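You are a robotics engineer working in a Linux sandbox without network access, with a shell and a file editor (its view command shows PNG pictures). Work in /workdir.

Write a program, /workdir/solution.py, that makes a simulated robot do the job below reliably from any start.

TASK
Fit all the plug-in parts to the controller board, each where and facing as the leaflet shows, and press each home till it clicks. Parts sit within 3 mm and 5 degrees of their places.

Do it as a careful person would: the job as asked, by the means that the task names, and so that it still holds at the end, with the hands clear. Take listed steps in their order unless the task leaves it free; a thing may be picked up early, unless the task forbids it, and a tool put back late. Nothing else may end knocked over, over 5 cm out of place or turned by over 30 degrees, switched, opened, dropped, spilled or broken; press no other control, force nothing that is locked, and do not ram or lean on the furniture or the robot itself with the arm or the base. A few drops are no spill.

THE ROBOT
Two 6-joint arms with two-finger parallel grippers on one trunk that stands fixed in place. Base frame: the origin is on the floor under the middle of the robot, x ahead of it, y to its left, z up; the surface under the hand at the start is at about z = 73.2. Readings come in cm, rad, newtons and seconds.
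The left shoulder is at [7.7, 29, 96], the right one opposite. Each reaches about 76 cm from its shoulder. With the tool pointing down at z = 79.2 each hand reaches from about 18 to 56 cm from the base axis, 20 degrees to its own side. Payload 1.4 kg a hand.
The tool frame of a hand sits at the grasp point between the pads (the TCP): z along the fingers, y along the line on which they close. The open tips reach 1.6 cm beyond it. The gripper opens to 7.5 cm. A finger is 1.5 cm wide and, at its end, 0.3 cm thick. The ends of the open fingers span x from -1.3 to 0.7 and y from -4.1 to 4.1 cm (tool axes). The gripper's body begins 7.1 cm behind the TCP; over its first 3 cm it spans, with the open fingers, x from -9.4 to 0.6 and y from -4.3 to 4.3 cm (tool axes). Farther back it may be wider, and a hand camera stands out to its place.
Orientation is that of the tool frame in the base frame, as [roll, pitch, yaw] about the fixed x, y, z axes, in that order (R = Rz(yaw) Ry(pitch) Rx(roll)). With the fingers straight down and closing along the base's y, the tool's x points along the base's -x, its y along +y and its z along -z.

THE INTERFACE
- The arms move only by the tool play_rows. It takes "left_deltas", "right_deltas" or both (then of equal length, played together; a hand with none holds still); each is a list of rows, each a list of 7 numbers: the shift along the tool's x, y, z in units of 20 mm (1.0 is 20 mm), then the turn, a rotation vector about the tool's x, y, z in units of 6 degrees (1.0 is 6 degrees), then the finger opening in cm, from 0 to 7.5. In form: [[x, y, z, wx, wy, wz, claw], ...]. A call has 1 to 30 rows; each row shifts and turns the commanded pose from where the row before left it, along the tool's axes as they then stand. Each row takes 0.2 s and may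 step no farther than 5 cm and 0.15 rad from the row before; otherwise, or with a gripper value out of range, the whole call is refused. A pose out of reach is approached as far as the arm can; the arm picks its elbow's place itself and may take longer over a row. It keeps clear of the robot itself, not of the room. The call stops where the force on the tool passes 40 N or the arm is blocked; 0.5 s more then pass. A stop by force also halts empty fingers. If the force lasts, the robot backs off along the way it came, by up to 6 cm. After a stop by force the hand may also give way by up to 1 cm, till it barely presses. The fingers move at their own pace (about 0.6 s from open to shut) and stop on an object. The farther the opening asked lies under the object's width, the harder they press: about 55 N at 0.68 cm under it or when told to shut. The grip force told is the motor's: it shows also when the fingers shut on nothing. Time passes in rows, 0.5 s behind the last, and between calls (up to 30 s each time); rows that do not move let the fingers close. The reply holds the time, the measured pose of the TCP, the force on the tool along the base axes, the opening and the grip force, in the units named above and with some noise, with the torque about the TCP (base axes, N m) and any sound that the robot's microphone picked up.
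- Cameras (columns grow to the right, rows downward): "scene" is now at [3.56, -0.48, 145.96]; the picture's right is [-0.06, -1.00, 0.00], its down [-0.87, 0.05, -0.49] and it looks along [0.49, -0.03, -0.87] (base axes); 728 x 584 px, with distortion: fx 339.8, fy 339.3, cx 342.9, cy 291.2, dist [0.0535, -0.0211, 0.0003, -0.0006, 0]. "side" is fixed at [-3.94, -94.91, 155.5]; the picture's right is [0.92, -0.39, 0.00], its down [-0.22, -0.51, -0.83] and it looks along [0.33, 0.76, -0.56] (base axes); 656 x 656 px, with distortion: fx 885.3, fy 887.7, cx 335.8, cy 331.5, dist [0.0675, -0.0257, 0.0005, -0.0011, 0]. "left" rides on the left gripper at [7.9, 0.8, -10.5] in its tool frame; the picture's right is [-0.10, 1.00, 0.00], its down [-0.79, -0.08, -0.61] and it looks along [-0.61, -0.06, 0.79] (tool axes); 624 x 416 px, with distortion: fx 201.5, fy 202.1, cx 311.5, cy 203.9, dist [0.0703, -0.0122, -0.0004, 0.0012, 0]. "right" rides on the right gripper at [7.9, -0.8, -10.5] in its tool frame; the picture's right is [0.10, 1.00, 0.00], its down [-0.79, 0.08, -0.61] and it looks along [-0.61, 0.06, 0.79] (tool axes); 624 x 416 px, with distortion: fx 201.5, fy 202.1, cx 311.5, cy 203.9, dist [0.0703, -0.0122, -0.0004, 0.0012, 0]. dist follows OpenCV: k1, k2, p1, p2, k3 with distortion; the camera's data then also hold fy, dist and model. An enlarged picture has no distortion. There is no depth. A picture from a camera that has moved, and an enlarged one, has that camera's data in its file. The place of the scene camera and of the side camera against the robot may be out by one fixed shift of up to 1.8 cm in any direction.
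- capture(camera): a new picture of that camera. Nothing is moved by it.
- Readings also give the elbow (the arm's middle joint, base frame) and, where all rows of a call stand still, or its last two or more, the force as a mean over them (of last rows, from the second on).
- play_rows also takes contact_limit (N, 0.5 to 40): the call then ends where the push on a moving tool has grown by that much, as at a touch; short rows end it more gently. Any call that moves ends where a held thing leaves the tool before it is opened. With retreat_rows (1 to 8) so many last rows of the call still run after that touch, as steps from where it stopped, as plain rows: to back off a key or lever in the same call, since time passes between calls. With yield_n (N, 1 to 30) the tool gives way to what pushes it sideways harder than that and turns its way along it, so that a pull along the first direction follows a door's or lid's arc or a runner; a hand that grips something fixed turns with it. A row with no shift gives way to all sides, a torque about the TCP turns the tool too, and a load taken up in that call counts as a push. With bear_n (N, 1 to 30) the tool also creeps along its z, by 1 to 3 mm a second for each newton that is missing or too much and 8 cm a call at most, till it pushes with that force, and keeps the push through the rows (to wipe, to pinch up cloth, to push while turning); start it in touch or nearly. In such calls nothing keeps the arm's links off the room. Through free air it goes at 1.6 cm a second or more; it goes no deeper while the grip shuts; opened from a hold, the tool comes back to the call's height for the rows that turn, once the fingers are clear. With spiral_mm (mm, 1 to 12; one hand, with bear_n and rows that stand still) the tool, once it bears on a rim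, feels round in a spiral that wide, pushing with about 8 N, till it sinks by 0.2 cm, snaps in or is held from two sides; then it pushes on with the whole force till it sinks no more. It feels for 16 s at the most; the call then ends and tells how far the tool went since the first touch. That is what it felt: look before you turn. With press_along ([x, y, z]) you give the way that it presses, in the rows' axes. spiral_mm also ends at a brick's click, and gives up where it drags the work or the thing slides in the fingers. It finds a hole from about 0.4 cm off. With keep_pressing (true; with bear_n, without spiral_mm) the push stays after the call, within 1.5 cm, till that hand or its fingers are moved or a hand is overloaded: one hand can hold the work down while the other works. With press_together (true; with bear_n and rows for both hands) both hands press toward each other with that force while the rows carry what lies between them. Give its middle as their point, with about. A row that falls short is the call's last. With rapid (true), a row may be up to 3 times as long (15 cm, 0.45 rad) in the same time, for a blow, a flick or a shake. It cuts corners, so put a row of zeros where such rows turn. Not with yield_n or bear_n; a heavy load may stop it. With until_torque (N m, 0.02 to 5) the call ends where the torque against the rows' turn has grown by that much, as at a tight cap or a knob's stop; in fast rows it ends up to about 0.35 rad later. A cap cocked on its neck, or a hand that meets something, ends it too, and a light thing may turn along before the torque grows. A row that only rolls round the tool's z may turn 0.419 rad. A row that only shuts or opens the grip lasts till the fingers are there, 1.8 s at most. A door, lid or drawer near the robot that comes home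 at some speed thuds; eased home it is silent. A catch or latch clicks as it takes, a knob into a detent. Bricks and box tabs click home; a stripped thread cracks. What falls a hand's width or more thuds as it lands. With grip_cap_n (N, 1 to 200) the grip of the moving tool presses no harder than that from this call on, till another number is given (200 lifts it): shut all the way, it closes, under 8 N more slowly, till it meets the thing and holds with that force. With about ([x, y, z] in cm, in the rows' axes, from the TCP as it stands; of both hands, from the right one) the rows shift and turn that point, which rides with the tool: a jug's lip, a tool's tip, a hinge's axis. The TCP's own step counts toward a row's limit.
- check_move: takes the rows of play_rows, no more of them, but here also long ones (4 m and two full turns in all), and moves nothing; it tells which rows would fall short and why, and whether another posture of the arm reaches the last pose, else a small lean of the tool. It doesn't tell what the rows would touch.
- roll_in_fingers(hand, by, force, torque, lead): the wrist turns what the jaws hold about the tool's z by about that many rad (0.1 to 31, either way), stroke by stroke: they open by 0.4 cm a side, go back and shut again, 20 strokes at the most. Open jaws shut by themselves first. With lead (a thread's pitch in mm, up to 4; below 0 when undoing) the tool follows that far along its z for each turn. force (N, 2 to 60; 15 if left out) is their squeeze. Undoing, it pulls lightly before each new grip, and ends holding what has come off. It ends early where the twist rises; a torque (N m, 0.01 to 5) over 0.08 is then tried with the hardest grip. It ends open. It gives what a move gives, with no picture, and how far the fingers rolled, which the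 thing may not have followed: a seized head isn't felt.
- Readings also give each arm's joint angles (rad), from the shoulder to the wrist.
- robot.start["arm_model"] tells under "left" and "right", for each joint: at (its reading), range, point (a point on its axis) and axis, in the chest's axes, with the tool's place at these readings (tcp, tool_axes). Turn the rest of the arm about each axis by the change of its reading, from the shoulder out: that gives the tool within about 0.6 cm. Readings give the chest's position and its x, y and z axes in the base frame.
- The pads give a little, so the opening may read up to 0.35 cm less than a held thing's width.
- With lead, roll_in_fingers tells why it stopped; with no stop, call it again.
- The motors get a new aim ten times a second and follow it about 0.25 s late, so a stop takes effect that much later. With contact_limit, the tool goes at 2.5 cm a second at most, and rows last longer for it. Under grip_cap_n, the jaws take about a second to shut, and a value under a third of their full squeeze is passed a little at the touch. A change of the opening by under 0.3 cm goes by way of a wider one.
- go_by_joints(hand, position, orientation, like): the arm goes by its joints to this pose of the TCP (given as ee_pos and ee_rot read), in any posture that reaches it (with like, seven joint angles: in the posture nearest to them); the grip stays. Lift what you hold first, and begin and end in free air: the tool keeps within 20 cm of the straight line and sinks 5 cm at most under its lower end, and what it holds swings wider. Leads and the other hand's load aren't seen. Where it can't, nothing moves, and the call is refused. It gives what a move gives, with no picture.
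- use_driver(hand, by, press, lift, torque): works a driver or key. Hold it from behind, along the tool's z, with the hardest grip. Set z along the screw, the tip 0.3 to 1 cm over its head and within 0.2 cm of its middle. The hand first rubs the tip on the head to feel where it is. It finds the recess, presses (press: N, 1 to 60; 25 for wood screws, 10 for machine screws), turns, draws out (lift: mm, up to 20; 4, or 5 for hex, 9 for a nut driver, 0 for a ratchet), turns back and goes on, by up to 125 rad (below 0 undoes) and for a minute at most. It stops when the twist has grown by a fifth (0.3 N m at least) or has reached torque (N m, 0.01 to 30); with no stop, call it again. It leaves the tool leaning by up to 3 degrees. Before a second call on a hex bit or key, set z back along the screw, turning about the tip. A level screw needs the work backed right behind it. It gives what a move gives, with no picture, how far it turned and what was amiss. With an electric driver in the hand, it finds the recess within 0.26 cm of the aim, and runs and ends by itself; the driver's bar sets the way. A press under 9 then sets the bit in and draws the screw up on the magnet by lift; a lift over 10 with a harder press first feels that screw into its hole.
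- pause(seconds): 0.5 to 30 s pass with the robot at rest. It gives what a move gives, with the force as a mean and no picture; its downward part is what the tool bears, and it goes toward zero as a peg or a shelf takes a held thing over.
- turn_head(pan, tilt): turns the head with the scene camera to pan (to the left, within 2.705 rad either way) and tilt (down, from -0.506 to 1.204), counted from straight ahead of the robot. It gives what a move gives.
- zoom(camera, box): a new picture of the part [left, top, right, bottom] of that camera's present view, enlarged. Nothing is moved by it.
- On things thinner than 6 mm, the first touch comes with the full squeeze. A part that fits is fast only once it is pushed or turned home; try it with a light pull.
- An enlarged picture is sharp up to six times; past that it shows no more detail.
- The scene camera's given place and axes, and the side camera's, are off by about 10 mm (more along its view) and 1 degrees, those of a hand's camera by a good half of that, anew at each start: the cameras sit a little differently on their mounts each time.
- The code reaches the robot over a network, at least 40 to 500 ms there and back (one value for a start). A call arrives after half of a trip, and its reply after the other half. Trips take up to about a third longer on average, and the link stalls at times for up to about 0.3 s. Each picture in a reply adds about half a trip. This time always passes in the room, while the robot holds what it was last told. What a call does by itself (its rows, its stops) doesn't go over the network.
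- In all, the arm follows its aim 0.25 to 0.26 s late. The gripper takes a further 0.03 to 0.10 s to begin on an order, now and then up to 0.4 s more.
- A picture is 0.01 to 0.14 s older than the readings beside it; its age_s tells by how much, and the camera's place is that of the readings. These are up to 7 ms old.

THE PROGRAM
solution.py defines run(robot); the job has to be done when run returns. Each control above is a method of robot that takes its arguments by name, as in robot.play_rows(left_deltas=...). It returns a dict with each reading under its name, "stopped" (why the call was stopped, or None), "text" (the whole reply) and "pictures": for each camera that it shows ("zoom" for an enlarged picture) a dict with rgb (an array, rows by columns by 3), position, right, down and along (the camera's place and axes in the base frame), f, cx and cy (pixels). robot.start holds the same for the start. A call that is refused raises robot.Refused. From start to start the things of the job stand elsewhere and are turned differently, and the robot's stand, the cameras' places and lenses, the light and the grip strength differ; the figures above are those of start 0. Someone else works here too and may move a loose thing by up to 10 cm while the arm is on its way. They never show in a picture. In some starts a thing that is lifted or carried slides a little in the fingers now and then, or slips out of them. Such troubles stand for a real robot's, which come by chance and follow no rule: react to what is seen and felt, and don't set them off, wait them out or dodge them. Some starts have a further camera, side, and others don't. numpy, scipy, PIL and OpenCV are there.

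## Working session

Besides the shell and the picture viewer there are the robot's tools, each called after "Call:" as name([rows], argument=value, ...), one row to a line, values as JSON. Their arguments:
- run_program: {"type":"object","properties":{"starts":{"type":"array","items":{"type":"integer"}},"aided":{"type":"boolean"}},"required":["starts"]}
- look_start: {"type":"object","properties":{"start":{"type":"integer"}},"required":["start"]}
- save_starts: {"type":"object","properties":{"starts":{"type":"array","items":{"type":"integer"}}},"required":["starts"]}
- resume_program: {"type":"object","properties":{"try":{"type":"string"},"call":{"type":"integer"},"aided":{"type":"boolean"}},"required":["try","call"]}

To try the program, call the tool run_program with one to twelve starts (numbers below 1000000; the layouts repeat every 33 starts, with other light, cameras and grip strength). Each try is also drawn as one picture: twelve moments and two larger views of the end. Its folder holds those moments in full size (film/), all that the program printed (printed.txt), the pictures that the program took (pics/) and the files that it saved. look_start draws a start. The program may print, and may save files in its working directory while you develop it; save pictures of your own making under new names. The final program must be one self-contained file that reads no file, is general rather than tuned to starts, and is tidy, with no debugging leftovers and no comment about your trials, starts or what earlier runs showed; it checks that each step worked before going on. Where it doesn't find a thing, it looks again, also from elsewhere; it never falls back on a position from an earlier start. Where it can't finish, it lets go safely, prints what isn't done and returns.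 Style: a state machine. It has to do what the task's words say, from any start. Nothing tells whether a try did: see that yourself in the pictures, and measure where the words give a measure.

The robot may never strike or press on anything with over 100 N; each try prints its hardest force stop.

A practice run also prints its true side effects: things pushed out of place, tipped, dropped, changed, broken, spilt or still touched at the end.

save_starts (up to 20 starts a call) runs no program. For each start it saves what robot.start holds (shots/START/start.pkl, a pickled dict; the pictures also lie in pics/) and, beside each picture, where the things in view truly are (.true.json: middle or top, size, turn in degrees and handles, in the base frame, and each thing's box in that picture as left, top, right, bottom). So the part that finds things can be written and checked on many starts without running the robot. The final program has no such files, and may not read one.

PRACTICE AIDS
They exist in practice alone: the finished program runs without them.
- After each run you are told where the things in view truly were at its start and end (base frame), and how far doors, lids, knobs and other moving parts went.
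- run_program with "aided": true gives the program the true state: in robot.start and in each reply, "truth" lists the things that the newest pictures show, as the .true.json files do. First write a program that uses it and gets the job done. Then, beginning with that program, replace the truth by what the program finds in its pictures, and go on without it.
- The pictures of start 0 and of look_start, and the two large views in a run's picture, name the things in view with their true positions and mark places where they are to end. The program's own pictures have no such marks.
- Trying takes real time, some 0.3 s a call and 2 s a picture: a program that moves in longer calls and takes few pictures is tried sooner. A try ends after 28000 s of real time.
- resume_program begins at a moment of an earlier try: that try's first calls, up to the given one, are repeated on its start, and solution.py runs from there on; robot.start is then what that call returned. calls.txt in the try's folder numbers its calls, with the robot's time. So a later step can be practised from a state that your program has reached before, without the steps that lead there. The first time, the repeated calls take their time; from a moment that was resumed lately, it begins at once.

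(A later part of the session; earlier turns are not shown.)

```bash
cd /workdir && cat src/geom.py src/things.py src/arms.py
```

```text
import functools
import itertools
import math

import cv2
import numpy as np
from scipy.spatial import ConvexHull
from scipy.spatial.transform import Rotation

# ---------------------------------------------------------------- poses (4 x 4, cm)

def unit(v):
    v = np.asarray(v, float)
    return v / max(np.linalg.norm(v), 1e-12)


def dot(a, b):
    return np.einsum("...i,...i->...", a, b)


def rot(v):
    return cv2.Rodrigues(np.asarray(v, float))[0]


def rotvec(R):
    return Rotation.from_matrix(R[:3, :3]).as_rotvec()


def rx(a):
    c, s = math.cos(a), math.sin(a)
    return np.array([[1, 0, 0], [0, c, -s], [0, s, c]], float)


def ry(a):
    c, s = math.cos(a), math.sin(a)
    return np.array([[c, 0, s], [0, 1, 0], [-s, 0, c]], float)


def rz(a):
    c, s = math.cos(a), math.sin(a)
    return np.array([[c, -s, 0], [s, c, 0], [0, 0, 1]], float)


def pose(R=None, p=(0, 0, 0)):
    T = np.eye(4)
    if R is not None:
        T[:3, :3] = R
    T[:3, 3] = p
    return T


def inv(T):
    return pose(T[:3, :3].T, -T[:3, :3].T @ T[:3, 3])


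def apply(T, P):
    return np.asarray(P, float) @ T[:3, :3].T + T[:3, 3]


def shifted(T, d):
    return pose(T[:3, :3], T[:3, 3] + np.asarray(d, float))


def turned(T, v, about):
    """T turned by the rotation vector v about a point, both in T's parent frame."""
    R = rot(v)
    return pose(R @ T[:3, :3], R @ (T[:3, 3] - about) + about)


def angle_between(A, B):
    return math.acos(min(1.0, max(-1.0, (np.sum(A[:3, :3] * B[:3, :3]) - 1) / 2)))


def blend(A, B, s):
    R = A[:3, :3] @ rot(s * rotvec(A[:3, :3].T @ B[:3, :3]))
    return pose(R, (1 - s) * A[:3, 3] + s * B[:3, 3])


def wrap(a):
    return (a + math.pi) % (2 * math.pi) - math.pi


def skew(v):
    return np.array([[0, -v[2], v[1]], [v[2], 0, -v[0]], [-v[1], v[0], 0]], float)


# ---------------------------------------------------------------- arm kinematics

SIDE = {"left": 1, "right": -1}
JOINT_LOW = np.array([-2.583, -1.536, 0.035, -1.536, -1.536, -2.059])
JOINT_HIGH = np.array([3.019, 2.059, 3.054, 1.536, 1.536, 2.059])
UPPER_ARM = 26.4
FOREARM = math.hypot(6.0, 24.5)
FOREARM_BEND = math.atan2(-6.0, 24.5)
WRIST_LINK = 7.4
WRIST_TO_TCP = np.array([4.4, 0.0, 16.64])
SHOULDER_Z = 96.0


def joints_of(reply, hand):
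    q = np.array(reply[hand + "_joint angles"], float)[[0, 1, 3, 4, 5, 6]]
    q[4] -= math.pi / 2
    return q


def arm_chain(hand, q):
    """The tool's pose, and a point on and the axis of each of the six joints."""
    s = -SIDE[hand]
    base = np.array([6.0, -30.0 * s, SHOULDER_Z])
    H = rz(s * q[0])
    out, across = H[:, 0], H[:, 1]
    up = np.array([0.0, 0.0, 1.0])

    def link(length, a):
        return length * (math.sin(a) * out + math.cos(a) * up)

    shoulder = base + 2.0 * out
    elbow = shoulder + link(UPPER_ARM, q[1])
    knuckle = elbow + link(FOREARM, q[1] + q[2] + FOREARM_BEND)
    pitch = q[1] + q[2] + q[3]
    wrist = knuckle + link(WRIST_LINK, pitch)
    R4 = H @ ry(pitch)
    R = R4 @ rx(s * q[4]) @ rz(s * q[5])
    points = np.array([base, shoulder, elbow, knuckle, wrist, wrist])
    axes = np.array([s * up, across, across, across, s * R4[:, 0], s * R[:, 2]])
    return pose(R, wrist + R @ WRIST_TO_TCP), points, axes


def forward(hand, q):
    return arm_chain(hand, q)[0]


def inverse(hand, T):
    """Joint angles (elbow up) for one or many tool poses. Limits aren't checked; out of reach the elbow is stretched."""
    s = -SIDE[hand]
    R = T[..., :3, :3]
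    x, y, z = np.moveaxis(T[..., :3, 3] - R @ WRIST_TO_TCP - (6.0, -30.0 * s, SHOULDER_Z), -1, 0)
    heading = np.arctan2(y, x)
    cos, sin = np.cos(heading)[..., None], np.sin(heading)[..., None]
    out, across = cos * R[..., 0, :] + sin * R[..., 1, :], cos * R[..., 1, :] - sin * R[..., 0, :]
    pitch = np.arctan2(out[..., 2], R[..., 2, 2]) % (2 * math.pi)
    r, z = np.hypot(x, y) - 2.0 - WRIST_LINK * np.sin(pitch), z - WRIST_LINK * np.cos(pitch)
    bend = np.arccos(np.clip((r * r + z * z - UPPER_ARM ** 2 - FOREARM ** 2) / (2 * UPPER_ARM * FOREARM), -1, 1))
    q1 = np.arctan2(r, z) - np.arctan2(FOREARM * np.sin(bend), UPPER_ARM + FOREARM * np.cos(bend))
    q2 = bend - FOREARM_BEND
    return np.stack([s * heading, q1, q2, wrap(pitch - q1 - q2), s * np.arcsin(np.clip(-across[..., 2], -1, 1)),
                     s * np.arctan2(across[..., 0], across[..., 1])], -1)


def joint_margin(q):
    """How far (rad) the joints are from their limits and the elbow from being stretched."""
    return np.minimum(np.minimum(q - JOINT_LOW, JOINT_HIGH - q).min(-1), 0.5 * (q[..., 2] + FOREARM_BEND - 0.2))


def read_pose(reply, hand):
    return pose(Rotation.from_euler("xyz", reply[hand + "_ee_rot"]).as_matrix(), reply[hand + "_ee_pos"])


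def tool_frame(z, y):
    z = unit(z)
    y = unit(y - np.dot(y, z) * z)
    return np.column_stack([np.cross(y, z), y, z])
from vision import *

# ---------------------------------------------------------------- the board and its parts
# Axes of the board and of a fitted part: x to the right, y to the back, z up.
# The board's origin is the middle of its top; a part's is the middle of its pins' ends.

BOARD_HEIGHT = 2.06
DRIVER_PLACES = (-4.5, -1.5, 1.5, 4.5)


def box(x, y, width, depth, z0, z1, material, weight=1.0):
    return x - width / 2, x + width / 2, y - depth / 2, y + depth / 2, z0, z1, material, weight


def socket(x, y, width, depth, height, slot_width, slot_depth, material):
    wall_x, wall_y = (width - slot_width) / 2, (depth - slot_depth) / 2
    return ([box(x, y + s * (depth - wall_y) / 2, width, wall_y, 0, height, material) for s in (-1, 1)] +
            [box(x + s * (width - wall_x) / 2, y, wall_x, slot_depth, 0, height, material) for s in (-1, 1)])


def board_model():
    boxes = [box(0, 0, 18.0, 12.28, -0.16, 0, "pcb"), box(0, -0.25, 20.9, 14.8, -BOARD_HEIGHT, -1.26, "steel", 0)]
    for s in (-1, 1):
        boxes += [box(11.6 * s, -0.25, 2.3, 2.4, -BOARD_HEIGHT, -1.7, "steel", 0),
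                  box(11.75 * s, -0.25, 0.9, 0.9, -1.7, -1.35, "silver", 0), box(7.0 * s, 3.62, 1.41, 1.41, 0, 1.16, "white")]
        boxes += socket(-5.0, -0.374 + 0.888 * s, 5.07, 0.548, 0.79, 4.77, 0.17, "white")
    for x, colour in zip(DRIVER_PLACES, ("blue", "blue", "blue", "purple")):
        for s, material in ((-1, "red"), (1, colour)):
            boxes += socket(x + 0.638 * s, 3.62, 0.544, 2.256, 0.785, 0.19, 1.89, material)
    boxes.append(box(0.8, -0.27, 1.72, 2.3, 0, 1.06, "white"))
    boxes += socket(5.805, -0.366, 2.8, 0.64, 1.34, 2.53, 0.26, "white")
    for x, width, material in ((-6.6, 2.366, "green"), (-3.41, 1.859, "orange"), (-0.505, 1.343, "grey")):
        boxes += socket(x, -4.576, width, 1.027, 1.064, width - 0.342, 0.685, material)
    for x in (3.0, 6.407):
        boxes += socket(x, -4.566, 1.865, 0.526, 0.86, 1.55, 0.21, "white") + [box(x, -4.566, 0.3, 0.21, 0, 0.86, "white")]
    return Model(boxes)


def driver_model(colour):
    boxes = [box(0, 0, 1.515, 2.03, 0.86, 1.015, colour), (-0.7575, -0.425, -1.015, 1.015, 1.015, 1.15, "red"),
             box(0.15, 0, 1.1, 1.38, 1.015, 1.34, colour)]
    boxes += [box(0.15 + 0.2465 * i, 0, 0.114, 1.38, 1.34, 2.32, colour) for i in range(-2, 3)]
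    for s, material in ((-1, "red"), (1, "black")):
        boxes.append(box(0.635 * s, 0, 0.25, 2.03, 0.61, 0.86, material))
        boxes += [box(0.635 * s, 0.254 * (i - 3.5), 0.064, 0.064, 0, 0.61, "gold", 0.4) for i in range(8)]
    return Model(boxes)


def processor_model():
    boxes = [box(0, 0, 5.1, 2.11, 0.87, 1.03, "blue"), (-2.01, 0.78, -0.83, 0.83, 1.03, 1.79, "silver"),
             (1.12, 2.44, -0.8, 0.8, 1.03, 1.22, "white")]
    for s in (-1, 1):
        boxes.append(box(0, 0.889 * s, 4.85, 0.25, 0.62, 0.87, "black"))
        boxes += [box(0.254 * (i - 9), 0.889 * s, 0.064, 0.064, 0, 0.62, "gold", 0.3) for i in range(19)]
    return Model(boxes)


def relay_model():
    return Model([box(0, 0, 1.53, 2.25, 0.92, 3.4, "yellow"), box(0, 0.735, 1.35, 0.543, 3.3, 3.404, "black"),
                  box(0, -0.63, 0.5, 0.08, 0, 0.92, "gold", 0.5)] +
                 [box(0.407 * s, 0.59, 0.08, 0.467, 0, 0.92, "gold", 0.5) for s in (-1, 1)])


def card_model():
    return Model([box(0, 0, 2.4, 0.206, 0, 3.2, "black"), (-1.045, 1.045, -0.107, 0, 1.35, 3.09, "white")])


def plug_model(poles, colour):
    boxes = [box(0, 0, 0.508 * poles + 0.09, 1.5, 0.8, 2.08, colour),
             box(0, 0.14, 0.508 * poles - 0.06, 0.617, 0, 0.8, colour)]
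    for x in 0.508 * (np.arange(poles) - (poles - 1) / 2):
        boxes += [box(x, 0.337, 0.35, 0.528, 2.0, 2.084, "black"), box(x, -0.75, 0.3, 0.04, 1.45, 1.75, "silver", 0.1)]
    return Model(boxes)


def fuse_model(colour):
    return Model([box(0, 0, 1.87, 0.39, 0.68, 1.8, colour), box(0, 0, 1.9, 0.48, 1.8, 1.93, colour)] +
                 [box(0.48 * s, 0, 0.51, 0.065, 0, 0.68, "silver") for s in (-1, 1)])


def bridge_model():
    boxes = [box(0, 0, 15.4, 4.35, 2.77, 3.12, "orange")]
    for s in (-1, 1):
        boxes += [box(7.0 * s, 0, 1.3, 2.15, 0.92, 2.77, "orange"), box(7.0 * s, 0, 0.5, 0.5, 0, 0.92, "orange", 0.3),
                  box(2.61 * s, 0, 3.93, 3.93, 3.12, 4.08, "black")]
    return Model(boxes)


def resting_turns(model):
    """The turns that lay a model on each side on which it can lie."""
    volumes = (model.hi - model.lo).prod(1)
    middle = volumes @ (model.lo + model.hi) / 2 / volumes.sum()
    planes = ConvexHull(model.corners).equations
    gaps = -(planes[:, :3] @ middle + planes[:, 3])
    downs = [np.array([0.0, 0.0, -1.0])]
    for k in np.argsort(gaps):
        down = planes[k, :3]
        if (gaps[k] * planes[:, :3] @ down - gaps).max() < 1e-6 and max(down @ d for d in downs) < 0.98:
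            downs.append(down)
    return [tool_frame(-down, np.eye(3)[1 if abs(down[1]) < 0.7 else 2]).T for down in downs]


class Kind:
    """A kind of part: its shape, how deep it goes into its socket and where it may be gripped.

    A grip is a box (x0, x1, y0, y1, z0, z1) and the axes along which the fingers may close on it."""

    def __init__(self, name, model, depth, grips, reversible=False):
        self.name, self.model, self.depth, self.grips, self.reversible = name, model, depth, grips, reversible
        areas = np.sort(model.hi - model.lo, axis=1)[:, 1:].prod(1)
        shares = np.bincount(model.material, areas) / areas.sum()
        self.colour = shares.argmax()
        self.shares = {m: share for m, share in enumerate(shares) if share > 0.07}
        self.drab = np.ptp(COLOURS[self.colour]) < 20
        self.rests = resting_turns(model)
        self.feet = model.corners[model.corners[:, 2] < 0.01]
        self.stands = np.ptp(self.feet[:, 1]) > 0.4


def driver_kind(colour):
    return Kind(colour + " driver", driver_model(colour), 0.61,
                [((-0.4, 0.7, -0.69, 0.69, 1.15, 2.32), (0, 1)), ((-0.7575, 0.7575, -1.015, 1.015, 0.55, 1.1), (0, 1))])


def plug_kind(poles, colour):
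    half = 0.254 * poles + 0.045
    return Kind(colour + " plug", plug_model(poles, colour), 0.8, [((-half, half, -0.75, 0.75, 0.8, 2.08), (0, 1))])


def fuse_kind(colour):
    return Kind(colour + " fuse", fuse_model(colour), 0.68, [((-0.95, 0.95, -0.24, 0.24, 0.68, 1.93), (0, 1))], True)


BOARD = board_model()
STANDOFFS = np.array([(8.5 * s, 5.65 * t) for s in (-1, 1) for t in (-1, 1)])
KINDS = {kind.name: kind for kind in (
    driver_kind("blue"), driver_kind("purple"),
    Kind("processor", processor_model(), 0.62,
         [((-2.01, 0.78, -0.83, 0.83, 1.03, 1.79), (1,)), ((-2.0, 2.0, -1.055, 1.055, 0.55, 1.03), (1,))]),
    Kind("relay", relay_model(), 0.92, [((-0.765, 0.765, -1.125, 1.125, 0.92, 3.4), (0, 1))]),
    Kind("card", card_model(), 1.15, [((-1.2, 1.2, -0.107, 0.107, 0.0, 3.2), (0, 1))]),
    plug_kind(4, "green"), plug_kind(3, "orange"), plug_kind(2, "grey"), fuse_kind("red"), fuse_kind("green"),
    Kind("bridge", bridge_model(), 0.92,
         [((-5.2, 5.2, -2.175, 2.175, 2.77, 3.12), (1,))] +
         [((x - 1.965, x + 1.965, -1.965, 1.965, 3.12, 4.08), (1,)) for x in (-2.61, 2.61)], True))}

# The leaflet's steps in their order: the place's name, the part, and where its origin ends on the board.
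STEPS = (
    ("X", "blue driver", (-4.5, 3.62, 0.175)), ("Y", "blue driver", (-1.5, 3.62, 0.175)),
    ("Z", "blue driver", (1.5, 3.62, 0.175)), ("E", "purple driver", (4.5, 3.62, 0.175)),
    ("CPU", "processor", (-5.0, -0.374, 0.17)), ("HEAT", "relay", (0.8, -0.32, 0.14)),
    ("CARD", "card", (5.805, -0.366, 0.19)), ("POWER", "green plug", (-6.6, -4.716, 0.26)),
    ("BED", "orange plug", (-3.41, -4.716, 0.26)), ("FAN", "grey plug", (-0.505, -4.716, 0.26)),
    ("10 A", "red fuse", (3.0, -4.566, 0.18)), ("30 A", "green fuse", (6.407, -4.566, 0.18)),
    ("posts", "bridge", (0.0, 3.62, 0.24)))


def board_with(steps):
    """The board's model with the parts of these steps in their places, less their pins."""
    boxes = list(BOARD.boxes)
    for _, name, place in steps:
        boxes += [(*(np.array(b[:6]) + np.repeat(place, 2)), *b[6:]) for b in KINDS[name].model.boxes if b[5] > KINDS[name].depth]
    return Model(boxes)


# ---------------------------------------------------------------- the gripper (tool axes)

TIP = 1.6
# Sections through a finger: z, the least and the greatest x, and its thickness behind the pad.
FINGER = ((1.6, -0.63, 0.45, 0.3), (0.0, -1.94, 0.5, 0.51), (-1.4, -3.2, 0.54, 0.74), (-3.5, -5.5, 0.6, 1.6),
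          (-4.6, -9.4, 0.65, 2.4), (-5.7, -9.4, 0.7, 2.6))
# The outline of a finger as the hand's own camera sees it.
FINGER_OUTLINE = np.array([(-2.41, 0, -0.7), (-1.94, 0, 0), (-1.43, 0, 0.6), (-0.61, 0, 1.58), (0.32, 0, 1.6),
                           (0.4, 0.13, 1.6), (0.4, 0.24, 1.6), (0.45, 0.3, 1.39), (0.5, 0.51, 0),
                           (0.54, 0.74, -1.38), (0.6, 1.59, -3.5)])


class Hull:
    """The convex hull of some points, grown by a margin."""

    def __init__(self, points, margin=0.0):
        planes = np.unique(ConvexHull(points).equations.round(4), axis=0)
        self.normals, self.levels = planes[:, :3], margin - planes[:, 3]

    def depths(self, C, rays):
        room = self.levels - self.normals @ inv(C)[:3, 3]
        rate = rays @ C[:3, :3] @ self.normals.T
        reach = room / np.where(np.abs(rate) < 1e-9, 1e-9, rate)
        near, far = np.where(rate < 0, reach, 0).max(1), np.where(rate >= 0, reach, np.inf).min(1)
        return np.where(near < far, near, np.inf)

    def gap(self, x, y, z):
        """About how far points lie outside."""
        gap = -np.inf
        for (a, b, c), level in zip(self.normals.tolist(), self.levels.tolist()):
            gap = np.maximum(gap, a * x + b * y + c * z - level)
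        return gap


def finger_hulls(side):
    corners = [[(x, side * y, z) for x in (x0, x1) for y in (0, thick)] for z, x0, x1, thick in FINGER]
    return [Hull(sum(corners[:3], []), 0.04), Hull(sum(corners[2:4], []), 0.1), Hull(sum(corners[3:], []), 0.1)]


def finger_section(z):
    """A finger's least and greatest x and its thickness at z."""
< truncated lines 369-416 >
...], np.full(6, 0.001),
                               [1e-6, 0.0006, 0.0006, 0.004, 0.004, 1e-6], np.full(3, 0.012), np.full(3, 0.1)])


def gravity_torque(hand, q):
    T, points, axes = arm_chain(hand, q)
    centres = np.vstack([(points[1:4] + points[2:5]) / 2, points[4], apply(T, (-4.4, 0, -9))])
    arm = centres[None] - points[:, None]
    torque = (axes[:, None, 1] * arm[..., 0] - axes[:, None, 0] * arm[..., 1]) * LINK_WEIGHTS / 100
    return np.triu(torque, -1).sum(1)


def point_jacobian(hand, q, point):
    """How a point that rides on the tool (base frame) moves with each joint; 3 x 6."""
    _, points, axes = arm_chain(hand, q)
    return np.cross(axes, point - points).T


class Stance:
    """What an arm's motors read at one moment, and what they were told."""

    def __init__(self, hand, read, aim):
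        self.hand, self.read, self.aim = hand, read, aim
        self.pull = np.tanh((aim - read) / (0.7 * FRICTION_LAG))
        self.load = gravity_torque(hand, read)

    def joints(self, errors):
        give = errors[PLAY] * self.pull + FLEX * (self.aim - self.read)
        return self.read + errors[OFFSET] - give + errors[SAG] * self.load

    def tool(self, errors):
        return forward(self.hand, self.joints(errors)) @ pose(None, errors[SHIFT])


class Arm:
    """One arm. Its joint angles and poses are the true ones, as far as its errors are known."""

    def __init__(self, robot, hand):
        self.robot, self.hand = robot, hand
        self.errors = ERROR_MEAN.copy()
        self.lag = LAG_BIAS + [-FRICTION_LAG, FRICTION_LAG]
        self.claw = 7.5
        self.told = read_pose(robot.start, hand)
        self.aim = inverse(hand, self.told)
        self.hear(robot.start)
        own = robot.start["pictures"][hand]
        self.lens = own["f"], np.array([own["cx"], own["cy"]])
        self.mount = self.told_mount = inv(self.told) @ Picture.of(own).T
        self.gains = 1.0

    def hear(self, reply):
        self.reply = reply
        coarse, fine = joints_of(reply, self.hand), inverse(self.hand, read_pose(reply, self.hand))
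        self.stance = Stance(self.hand, fine if np.abs(fine - coarse).max() < 0.004 else coarse, self.aim)
        self.width = reply[self.hand + "_gripper_width"]
        self.force = np.array(reply.get(self.hand + "_mean force", reply[self.hand + "_force"]))

    @property
    def joints(self):
        return self.stance.joints(self.errors)

    @property
    def tool(self):
        return self.stance.tool(self.errors)

    def camera_on_tool(self, errors=None):
        return pose(rot((self.errors if errors is None else errors)[TURN])) @ self.mount

    def camera(self, stance=None, errors=None):
        errors = self.errors if errors is None else errors
        return (stance or self.stance).tool(errors) @ self.camera_on_tool(errors)

    def solve(self, T):
        return inverse(self.hand, T @ pose(None, -self.errors[SHIFT]))

    def motor_angles(self, q):
        return q - self.errors[OFFSET] - self.errors[SAG] * gravity_torque(self.hand, q)

    def load_lag(self, q):
        """How much more than usual the shoulder lags under its load."""
        return 0.002 * (gravity_torque(self.hand, q)[1] - 8.5) * np.eye(6)[1]

    def lead(self, q, way):
        """How far the aim must lie beyond the joints to keep them going the given ways (-1 or 1 each)."""
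        return (1 + FLEX) * np.where(way > 0, self.lag[1], self.lag[0]) + (self.errors[PLAY] + self.load_lag(q)) * way

    def play(self, aims, claw=None, **options):
        """Give the motors these aims, a row each."""
        claws = np.broadcast_to(self.claw if claw is None else claw, len(aims))
        rows = []
        for aim, opening in zip(aims, claws):
            aim = np.clip(aim, JOINT_LOW + 0.01, JOINT_HIGH - 0.01)
            aim[2] = max(aim[2], 0.12 - FOREARM_BEND)
            goal, start = forward(self.hand, aim), self.told
            n = int(max(np.linalg.norm(goal[:3, 3] - start[:3, 3]) / 14.5, angle_between(goal, start) / 0.43)) + 1
            for k in range(1, n + 1):
                T = blend(start, goal, k / n)
                step, self.told = inv(self.told) @ T, T
                rows.append([*(step[:3, 3] / 2).tolist(), *(rotvec(step) / math.radians(6)).tolist(), float(opening)])
            self.aim, self.claw = aim, float(opening)
        if any(np.linalg.norm(row[:3]) > 2.45 or np.linalg.norm(row[3:6]) > 1.4 for row in rows):
            options["rapid"] = True
        sounds = ""
        for k in range(0, len(rows), 30):
            reply = self.robot.play_rows(**{self.hand + "_deltas": rows[k:k + 30]}, **options)
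            sounds += str(reply.get("heard", ""))
            if reply["stopped"]:
                self.told = read_pose(reply, self.hand)
                self.aim = joints_of(reply, self.hand)
            self.hear(reply)
            if reply["stopped"]:
                break
        return sounds

    def jump(self, aim):
        """Go to an aim by the robot's own planner, which also puts the commanded pose beyond doubt."""
        T = forward(self.hand, aim)
        reply = self.robot.go_by_joints(hand=self.hand, position=T[:3, 3].tolist(),
                                        orientation=Rotation.from_matrix(T[:3, :3]).as_euler("xyz").tolist())
        self.aim, self.told = np.array(aim, float), T
        self.hear(reply)

    def move(self, path, claw=None, pace=1.0, rest=1, **options):
        """Go through the joint angles of a path, leading each joint by its friction, and ease to rest."""
        q, aims = self.joints, []
        begin, lead = q, np.clip(self.aim - self.motor_angles(q), *(0.6 * self.lag))
        for goal in path:
            A, B = forward(self.hand, q), forward(self.hand, goal)
            n = int(max(np.linalg.norm(B[:3, 3] - A[:3, 3]) / 4.5, np.abs(goal - q).max() / 0.2) / pace) + 1
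            way = np.where(np.abs(goal - q) > 0.002, np.sign(goal - q), 0)
            lead = np.where(way == 0, lead, self.lead(goal, way))
            steps = np.append(np.arange(1, n), n - np.array((0.4, 0.1, 0) if rest and goal is path[-1] else (0,)))
            aims += [self.motor_angles(q + (goal - q) * k / n) + lead for k in steps]
            begin, q = q, goal
        sounds = self.play(aims + aims[-1:] * rest, claw, **options)
        self.learn_lag(np.where(np.abs(q - begin) > 0.01, way, 0) * (rest > 0))
        return sounds

    def creep(self, wanted, tries=10):
        """Nudge single joints till wanted(), the change that each still needs, is zero. True if it got there."""
        extra = np.zeros(6)
        for _ in range(tries):
            change, q = wanted(), self.joints
            if not change.any():
                return True
            way = np.sign(change)
            extra = np.where(extra * way > 0, extra, 0)
            easy = self.stance.read + np.clip(self.aim - self.stance.read, *(0.6 * self.lag))
            aim = np.where(way == 0, easy, self.motor_angles(q + change) + self.lead(q, way) + extra)
            self.play([aim, aim])
            extra = np.where((self.joints - q) * way < 0.4 * np.abs(change), extra + 0.0025 * way, 0)
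        return not wanted().any()

    def push(self, q, point, force, rows=2):
        """Exert a force (base axes) at a point, about the joint angles q."""
        torque = point_jacobian(self.hand, q, point).T @ np.asarray(force, float) / 100
        aim = self.motor_angles(q) + self.lag.mean(0) + torque / STIFFNESS
        return self.play([(self.aim + aim) / 2] + [aim] * rows)

    def reach(self, goal, within=np.inf, **options):
        """Go straight to a tool pose, and make up for a miss of more than so much, with the wrist where it can."""
        def wanted():
            miss, changes = goal[:3, 3] - self.tool[:3, 3], []
            J = point_jacobian(self.hand, self.joints, self.tool[:3, 3])
            for joints in ([], [3, 4], [1, 3, 4], [2, 3, 4], [0, 3, 4]):
                used = J * np.isin(range(6), joints)
                change = np.linalg.solve(used.T @ used + 3 * np.eye(6), used.T @ miss)
                left = np.linalg.norm(miss - J @ change)
                changes.append((left + 10 * np.abs(change).max(), change))
                if left < within and len(joints) < 3:
                    changes = changes[-1:]
                    break
            change = min(changes, key=lambda c: c[0])[1]
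            return np.where(np.abs(change) * np.linalg.norm(J, axis=0) > 0.05, change, 0)

        self.move(self.line(goal), **options)
        if within < np.inf and np.linalg.norm(self.tool[:3, 3] - goal[:3, 3]) > 0.7:
            self.move([self.solve(goal)])
        self.creep(wanted, 3)

    def learn_lag(self, way):
        lag = self.aim - self.stance.read - self.load_lag(self.joints) * way
        for j in np.flatnonzero(way):
            if 0.3 < lag[j] * way[j] / FRICTION_LAG[j] < 2.0:
                self.lag[int(way[j] > 0), j] += 0.15 * (lag[j] - self.lag[int(way[j] > 0), j])

    def line(self, goal, step=1.5):
        """Joint angles along the straight way to a tool pose."""
        start = self.tool
        n = int(max(np.linalg.norm(goal[:3, 3] - start[:3, 3]) / step, angle_between(start, goal) / 0.1)) + 1
        return [self.solve(blend(start, goal, k / n)) for k in range(1, n + 1)]

    def grip(self, claw, rows=3, **options):
        return self.play([self.aim] * rows, claw, **options)

    def look(self, target=None, zoom=3.0):
        """An enlarged picture of the hand's camera around a point (base frame), with the fingers as blockers."""
        f, centre = self.lens
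        if target is not None:
            P = apply(inv(self.camera()), target)
            centre = centre + f * P[:2] / P[2]
        half = HAND_PICTURE / zoom / 2
        centre = np.clip(centre, half, HAND_PICTURE - half)
        frame = np.concatenate([centre - half, centre + half]).round().astype(int).tolist()
        picture = Picture.of(self.robot.zoom(camera=self.hand, box=frame)["pictures"]["zoom"])
        picture.balance(self.gains)
        self.stance = Stance(self.hand, inverse(self.hand, picture.T @ inv(self.told_mount)), self.aim)
        picture.stance, picture.width = self.stance, self.width
        self.add_fingers(picture)
        return picture

    def add_fingers(self, picture):
        hulls = gripper_hulls(inv(self.camera_on_tool()), picture.width)
        picture.blockers = hulls[:1] + hulls[len(BODY_HULLS):]

    def find_fingers(self, pictures):
        """Correct the camera's place on the tool by where the open fingers lie in these pictures."""
        ends = np.repeat(FINGER_OUTLINE[:-1], 4, axis=0)
        along = np.repeat(np.diff(FINGER_OUTLINE, axis=0), 4, axis=0)
        outline = ends + along * np.tile((0.15, 0.38, 0.62, 0.85), len(FINGER_OUTLINE) - 1)[:, None]
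        V = inv(self.mount)
        sets = []
        for picture in pictures:
            for side in (-1, 1):
                Q = apply(V, outline * (1, side, 1) + (0, side * picture.width / 2, 0))
                t = picture.project(Q + 0.01 * (along * (1, side, 1)) @ V[:3, :3].T) - picture.project(Q)
                sets.append((picture, Q, side * t[:, ::-1] * (-1, 1) / np.linalg.norm(t, axis=1, keepdims=True)))

        def contrast(shifts):
            total = 0.0
            for picture, Q, inward in sets:
                uv = picture.project(Q + shifts[:, None])
                outside, inside = (picture.sample(uv + s * gap * inward) for s in (-1, 1))
                dark = 1 / (1 + (inside.max(-1) / 130) ** 6) / (1 + (np.ptp(inside, axis=-1) / 30) ** 4)
                step = np.linalg.norm(outside - inside, axis=-1)
                total = total + (dark * step / (step + 40)).mean(1)
            return total / len(sets)

        shift = np.zeros(3)
        for spans, counts in (((1.2, 1.2, 1.8), (25, 25, 13)), ((0.12, 0.12, 0.36), (9, 9, 13)), ((0.04, 0.04, 0.1), (9, 9, 11))):
            gap = max(1.5, 1.2 * spans[0] / counts[0] * pictures[0].f / 13)
            grid = np.stack(np.meshgrid(*(np.linspace(-s, s, n) for s, n in zip(spans, counts))), -1).reshape(-1, 3)
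            scores = contrast(shift + grid)
            shift = shift + grid[np.argmax(scores)]
        self.mount = inv(shifted(V, shift))
        return scores.max(), shift


class Calibration:
    """The board's pose and both arms' errors, fitted to all sights of the board from the hands."""

    def __init__(self, arms, board):
        self.arms, self.first_guess, self.board, self.sights = arms, board, board, []
        self.state = np.zeros(4 + 24 * len(arms))
        self.spread = np.concatenate([(0.05, 1.5, 1.5, 0.3)] + [ERROR_SPREAD] * len(arms))

    def add(self, arm, picture, fitted):
        """Take in the board's fitted pose in a hand's picture."""
        doubt = 4 * np.linalg.inv(fitted.information + 1e-6 * np.eye(6))
        doubt += np.linalg.inv(information(0.0015, 0.035))
        self.sights.append((arm, picture.stance, fitted.T, np.linalg.cholesky(np.linalg.inv(doubt)).T))
        self.solve()

    def fix_board(self):
        """Keep the board's pose as it is from now on."""
        self.first_guess, self.state[:4], self.spread[:4] = self.board, 0.0, 1e-4

    def solve(self):
        for _ in range(3):
            H = np.diag(1 / self.spread ** 2)
            b = -H @ self.state
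            for arm, stance, seen, weight in self.sights:
                miss, J = self.system(arm, stance, seen)
                miss, J = weight @ miss, weight @ J
                trust = 1 / (1 + miss @ miss / 40)
                H += trust * J.T @ J
                b += trust * J.T @ miss
            self.state += np.linalg.solve(H, b)
            self.board = pose(rz(self.state[0]) @ self.first_guess[:3, :3], self.first_guess[:3, 3] + self.state[1:4])
            for k, arm in enumerate(self.arms):
                arm.errors = ERROR_MEAN + self.state[4 + 24 * k:28 + 24 * k]

    def system(self, arm, stance, seen):
        """How far the board is seen from where it is expected, and how that expectation changes with the state."""
        flange, points, axes = arm_chain(arm.hand, stance.joints(arm.errors))
        tool = flange @ pose(None, arm.errors[SHIFT])
        V = inv(tool @ arm.camera_on_tool())
        centre = apply(self.board, BOARD.centre)

        def turns(axes, points):
            return np.hstack([axes, np.cross(axes, centre - points)]).T

        joints, R = turns(axes, points), tool[:3, :3]
        J = np.zeros((6, len(self.state)))
        J[:, :1] = turns(np.array([[0.0, 0.0, 1.0]]), self.board[:3, 3])
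        J[3:, 1:4] = np.eye(3)
        k = 4 + 24 * self.arms.index(arm)
        J[:, k:k + 24] = -np.hstack([joints, -joints * stance.pull, joints * stance.load, turns(R.T, tool[:3, 3]),
                                     np.vstack([np.zeros((3, 3)), R])])
        return pose_error(seen, V @ self.board, BOARD.centre), np.vstack([V[:3, :3] @ J[:3], V[:3, :3] @ J[3:]])
```

```bash
cd /workdir && sed -n 203,239p src/things.py; sed -n 1,16p src/arms.py; cat src/moves.py
```

```text
def finger_section(z):
    """A finger's least and greatest x and its thickness at z."""
    table = np.array(FINGER)[::-1]
    return [np.interp(z, table[:, 0], table[:, k]) for k in (1, 2, 3)]


def finger_points(levels, spacing):
    """Points on both fingers, as x, y, z and the side (-1 or 1) to which they move with the opening."""
    points = []
    for z in levels:
        x0, x1, thick = finger_section(z)
        points += [(x, side * y, z, side) for x in np.linspace(x0, x1, int((x1 - x0) / spacing) + 2)
                   for y in (0, thick) for side in (-1, 1)]
    return np.array(points, np.float32)


def ring(x, z, radius):
    return np.array([(x + radius * math.cos(a), radius * math.sin(a), z) for a in np.arange(8) * math.pi / 4])


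FINGER_HULLS = {side: finger_hulls(side) for side in (-1, 1)}
PALM = np.array([(x, y, z) for x in np.linspace(-9.4, 0.7, 7) for y in np.linspace(-4.5, 4.5, 6) for z in (-5.7, -8.5)])
WRIST = np.vstack([ring(-4.4, -12, 2.9), ring(-4.4, -16.5, 4.5), ring(-4.4, -21, 4.5)])
CAMERA_BLOCK = np.vstack([(6.7, -2.2, -13.2) + CORNERS * (3.0, 4.4, 3.2), [(3.5, -1.5, -9.5), (3.5, 1.5, -9.5)]])
BODY_HULLS = [Hull(points, 0.1) for points in (PALM, WRIST, CAMERA_BLOCK)]
TIP_POINTS = finger_points((1.6, 1.25, 0.8, 0.3, -0.4, -1.4), 0.42)
BODY_POINTS = np.vstack([finger_points((-2.4, -3.5, -4.6), 1.6),
                         np.pad(np.vstack([PALM, WRIST, CAMERA_BLOCK]), ((0, 0), (0, 1)))]).astype(np.float32)
CAMERA_PLACE = np.array([7.9, 0.0, -10.5])


def gripper_hulls(T, width):
    """The hulls of a gripper at a pose, each with its own pose."""
    return [(hull, T) for hull in BODY_HULLS] + [(hull, T @ pose(None, (0, side * width / 2, 0)))
                                                 for side in (-1, 1) for hull in FINGER_HULLS[side]]
from things import *

# ---------------------------------------------------------------- an arm: its errors, its moves and its camera

STIFFNESS = np.array([80.0, 80.0, 80.0, 10.0, 10.0, 10.0])
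FRICTION_LAG = np.array([0.0085, 0.027, 0.019, 0.02, 0.017, 0.016])
LAG_BIAS = np.array([0.0, -0.004, -0.003, 0.0, 0.0, 0.0])
FLEX = 0.055
LINK_WEIGHTS = np.array([13.7, 9.8, 4.4, 3.9, 5.9])
HAND_PICTURE = np.array([624, 416])
# An arm's errors: joint offsets, play against the motor's pull, sag per N m, the camera's turn about the TCP, the TCP's shift.
OFFSET, PLAY, SAG, TURN, SHIFT = (slice(a, b) for a, b in ((0, 6), (6, 12), (12, 18), (18, 21), (21, 24)))
ERROR_MEAN = np.concatenate([np.zeros(6), [0.0025, 0.0, 0.0, 0.0, 0.001, 0.0003],
                             [0, 0.0008, 0.0005, 0.004, 0.004, 0], np.zeros(6)])
ERROR_SPREAD = np.concatenate([[0.015, 0.015, 0.02, 0.05, 0.05, 0.06], np.full(6, 0.001),
                               [1e-6, 0.0006, 0.0006, 0.004, 0.004, 1e-6], np.full(3, 0.012), np.full(3, 0.1)])
from plan import *

# ---------------------------------------------------------------- moves and looks that the job's states share

PARK = np.array([-0.8, -0.1, 1.75, 1.25, 0.0, 0.0])
TRAVEL_HEIGHT = 9.0
UP = np.array([0.0, 0.0, 1.0])
ALL_POINTS = np.vstack([TIP_POINTS[::4], BODY_POINTS])


class Trouble(Exception):
    """A step has not worked; the job lets go and looks afresh."""


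def back(T, distance):
    return T @ pose(None, (0, 0, -distance))


def within_limits(arm, q):
    low, high = JOINT_LOW + arm.errors[OFFSET] + 0.03, JOINT_HIGH + arm.errors[OFFSET] - 0.03
    low[2] = 0.2 - FOREARM_BEND
    return np.clip(q, low, high)


def room_along(arm, other, relief, path, load):
    """The least room that a gripper and its load (points in tool axes) have along a way through joint angles."""
    tools = np.array([forward(arm.hand, a + (b - a) * s) for a, b in zip(path, path[1:])
                      for s in np.linspace(0, 1, int(np.abs(b - a).max() / 0.05) + 2)])
    points = np.vstack([ALL_POINTS, np.pad(load, ((0, 0), (0, 1)))]).astype(np.float32)
    x, y, z = placed_points(inv(other.tool) @ tools, arm.claw, points)
    gaps = [hull.gap(x, y, z) for hull in BODY_HULLS] + [hull.gap(x, np.abs(y) - other.width / 2, z) for hull in FINGER_HULLS[1]]
    return min(clearance(relief, tools, arm.claw, points, 1.0).min(), np.min(gaps))


def travel(arm, other, relief, table, goal, load=np.zeros((0, 3)), **options):
    """Go to a tool pose, over the things on the table and round the other gripper."""
    def above(T, height):
        return within_limits(arm, arm.solve(shifted(T, UP * max(table + height - T[2, 3], 0))))

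    start, end, ways = arm.joints, within_limits(arm, arm.solve(goal)), []
    for cost, height in enumerate((0, TRAVEL_HEIGHT, TRAVEL_HEIGHT + 4, TRAVEL_HEIGHT + 9)):
        a, b = above(arm.tool, height), above(goal, height)
        ways.append((cost, [a, b]))
        for extra, detour in enumerate(((0, -0.25, 0.1), (-0.25, -0.25, 0.2), (-0.5, -0.5, 0.3))):
            ways.append((cost + extra + 1.5, [a, (a + b) / 2 + (*detour, 0, 0, 0), b]))
    enough = min(2.5, *(room_along(arm, other, relief, [q, q], load) - 0.2 for q in (start, end)))
    best = -np.inf, None
    for _, way in sorted(ways, key=lambda w: w[0]):
        path = [start] + [q for q in way if min(np.abs(q - start).max(), np.abs(q - end).max()) > 0.02] + [end]
        inner = [start + (path[1] - start) * min(1, 0.12 / np.abs(path[1] - start).max()), *path[1:-1],
                 end + (path[-2] - end) * min(1, 0.12 / np.abs(path[-2] - end).max())] if np.abs(end - start).max() > 0.3 else None
        room = room_along(arm, other, relief, path, load) - enough
        if inner is not None:
            room = min(room, room_along(arm, other, relief, inner, load) - min(enough + 1.0, 2.5))
        best = max(best, (room, path), key=lambda found: found[0])
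        if room >= 0:
            break
    arm.move(best[1][1:], **options)


def views_of(arm, relief, point, distance):
    """Tool poses from which a hand's camera has a point before it: the easiest one, then with joints as unlike as may be."""
    views = []
    for yaw, lean, side in itertools.product(np.radians(np.arange(-150, 151, 30)), (-0.35, 0, 0.35), (-0.35, 0, 0.35)):
        R = rz(yaw) @ ry(math.pi - lean) @ rx(side)
        T = pose(R, point - R @ apply(arm.mount, (0, 0, distance)) + R[:, 0] * 4)
        q = arm.solve(T)
        if joint_margin(q) > 0.15 and clearance(relief, T[None], 7.5, ALL_POINTS, 4.0)[0] > 0.18 * distance:
            views.append((T, q))
    chosen = []
    while views and len(chosen) < 7:
        merits = [min((np.linalg.norm((q - p) * (1, 1, 1, 1, 1, 0.5)) for _, p in chosen), default=joint_margin(q) - 0.2 * abs(q[5]))
                  for _, q in views]
        chosen.append(views.pop(int(np.argmax(merits))))
    return [T for T, _ in chosen]


def zoom_for(model, distance):
    return float(np.clip(0.8 * distance / (model.radius + 2.0), 2.0, 4.5))


def locate(arm, part, bench, others):
    """A part's pose as a hand's camera sees it near its expected place; None if it isn't there."""
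    distance = np.linalg.norm(part.middle - arm.camera()[:3, 3])
    picture = arm.look(part.middle, zoom_for(part.model, distance))
    camera, model, known = arm.camera(), part.model, bench.things + others
    V = inv(camera)
    start = camera @ best_shift(model, picture, V @ part.T, 1.2 * picture.f / distance)
    middle = apply(start, model.centre)
    search = Search(part.kind, picture, camera, picture.project(apply(V, middle)), bench, known)
    found = [search.polish(T, False) for T in (start, turned(start, math.pi * start[:3, 2], middle))]
    found[0].score += 0.04
    if max(s.score for s in found) < 1.25 or max(s.edges for s in found) < 0.72:
        sweep = Sweep(picture, camera, bench, others, distance)
        for pixel in [picture.project(apply(V, part.middle))] + list(sweep.pixels(part.kind, False))[:2]:
            search = Search(part.kind, picture, camera, pixel, bench, known)
            found.append(search.polish(search.best()[0].T, False))
            found[-1].score -= 0.06 + 0.03 * np.linalg.norm(apply(found[-1].T, model.centre) - part.middle)
    best = max(found, key=lambda s: s.score)
    part.score = best.score
    return best.T if best.score > 0.75 else None


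class Hold:
    """A part in an arm's fingers, with its pose C as fitted in that hand's camera.

    The picture tells its distance poorly; errors holds what its touches on a socket have told of that."""

    def __init__(self, arm, part, grasp, T):
        """T is where the part was as the fingers closed; they square it up and bring it to their middle."""
        self.arm, self.part, self.grasp, self.lay = arm, part, grasp, part.T
        P = inv(arm.tool) @ T
        contact = apply(P, grasp.contact[0])
        across = P[:3, :3] @ grasp.G[0, :3, 1]
        P = shifted(turned(P, np.cross(across, (0, 1, 0)), contact), (0, -contact[1], 0))
        self.C = self.anchor = inv(arm.camera_on_tool()) @ P
        self.width, self.support, self.errors = arm.width, None, []

    @property
    def sight_line(self):
        return unit(apply(self.C, self.part.model.centre))

    @property
    def in_camera(self):
        return shifted(self.C, self.sight_line * np.median(self.errors[-3:] or 0.0))

    @property
    def T(self):
        return self.arm.camera() @ self.in_camera

    @property
    def G(self):
        """The tool's pose in the part's frame."""
        return inv(self.arm.camera_on_tool() @ self.in_camera)

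    @property
    def load(self):
        return apply(inv(self.G), self.part.model.outline)

    def rests_at(self, height):
        """Take in that the lowest of the part's pins stands on something at this height."""
        camera = self.arm.camera()
        gap = apply(camera @ self.C, self.part.kind.feet)[:, 2].min() - height
        if abs(gap) < 0.55:
            self.errors.append(gap / max(-camera[2, :3] @ self.sight_line, 0.6))

    def firmness(self, turn, shift):
        """The information that the pads give: they let the part turn and slide only in their own plane."""
        R = np.kron(np.eye(2), self.arm.camera_on_tool()[:3, :3])
        return R.T @ information((0.02, turn, 0.02), (shift, 0.08, shift)) @ R

    def see(self, picture):
        """Follow the part in a picture of its hand's camera. False if it isn't in the fingers."""
        model, views, tool = self.part.model, [(picture, np.eye(4))], inv(self.arm.camera_on_tool())
        best = fit(model, views, self.C, (7, 4, 3, 2, 2), (self.anchor, self.firmness(0.03, 0.15)))
        if self.support is None or best.support < 0.85 * self.support:
            contact, reach = apply(self.C, self.grasp.contact[0]), 0.7 * picture.f / 14
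            for angle, farther in ((0, 0), (0, -0.4), (0, 0.4), (0.1, 0), (-0.1, 0), (0.22, 0), (-0.22, 0), (0.4, 0), (-0.4, 0)):
                start = shifted(turned(self.C, angle * tool[:3, 1], contact), farther * self.sight_line)
                start = best_shift(model, picture, start, reach)
                start = shifted(start, -tool[:3, 1] * (tool[:3, 1] @ (apply(start, self.grasp.contact[0]) - contact)) * 0.5)
                got = fit(model, views, start, (7, 4, 3, 2, 2), (start, self.firmness(0.08, 0.25)))
                if got.support > best.support + 0.04 and got.count > 0.5 * best.count:
                    best, self.anchor, self.errors = got, got.T, []
                if best.support > 0.7:
                    break
            if self.support is None:
                self.anchor = best.T
            self.support = best.support
        self.C = best.T
        picture.blockers.append((model, self.C))
        return best.support > 0.33


def board_in(model, picture, C, place, reach):
    """The board's fitted pose in a hand's picture. It is turned as in C, with its point place likely within reach of there."""
    fits = []
    for radius in np.array([reach, 1.5]) * picture.f / apply(C, place)[2]:
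        start = shifted(C, apply(best_shift(model, picture, C, radius), place) - apply(C, place))
        fits.append(fit(model, [(picture, np.eye(4))], start, (6, 4, 2.5, 2), (start, information(0.005, 0.25))))
        if fits[-1].support > 0.5:
            break
    return max(fits, key=lambda got: got.support)


def land(hold, rim):
    """Bring the pins over the socket with the wrist, and lower them onto it with the shoulder alone.

    Gives the joint angles at the touch."""
    arm, span = hold.arm, np.linalg.norm(hold.part.kind.feet, axis=1).max()

    def outlook():
        T = hold.T
        J, axes = point_jacobian(arm.hand, arm.joints, T[:3, 3]), arm_chain(arm.hand, arm.joints)[2]
        J = np.vstack([J, span * axes[:, 2]])
        off = np.append(T[:3, 3] - rim[:3, 3], span * rotvec(T @ inv(rim))[2])
        fall = J[:, 1] / J[2, 1]
        return (off - fall * off[2])[[0, 1, 3]], (J - np.outer(fall, J[2]))[[0, 1, 3]], off[2] / J[2, 1], J[2, 1]

    def wanted():
        miss, slide = outlook()[:2]
        change = np.zeros(6)
        change[3:] = np.linalg.solve(slide[:, 3:], -miss)
        return np.where(np.abs(change) * np.linalg.norm(slide, axis=0) > 0.045, change, 0)

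    arm.creep(wanted, 6)
    height, rate = outlook()[2:]
    q = arm.joints - height * np.eye(6)[1]
    aim = arm.stance.read + np.clip(arm.aim - arm.stance.read, *(0.6 * arm.lag))
    aim[1] = arm.motor_angles(q)[1] + arm.lead(q, np.ones(6))[1] - 0.5 / rate
    arm.play([aim] * 2)
    return q
```

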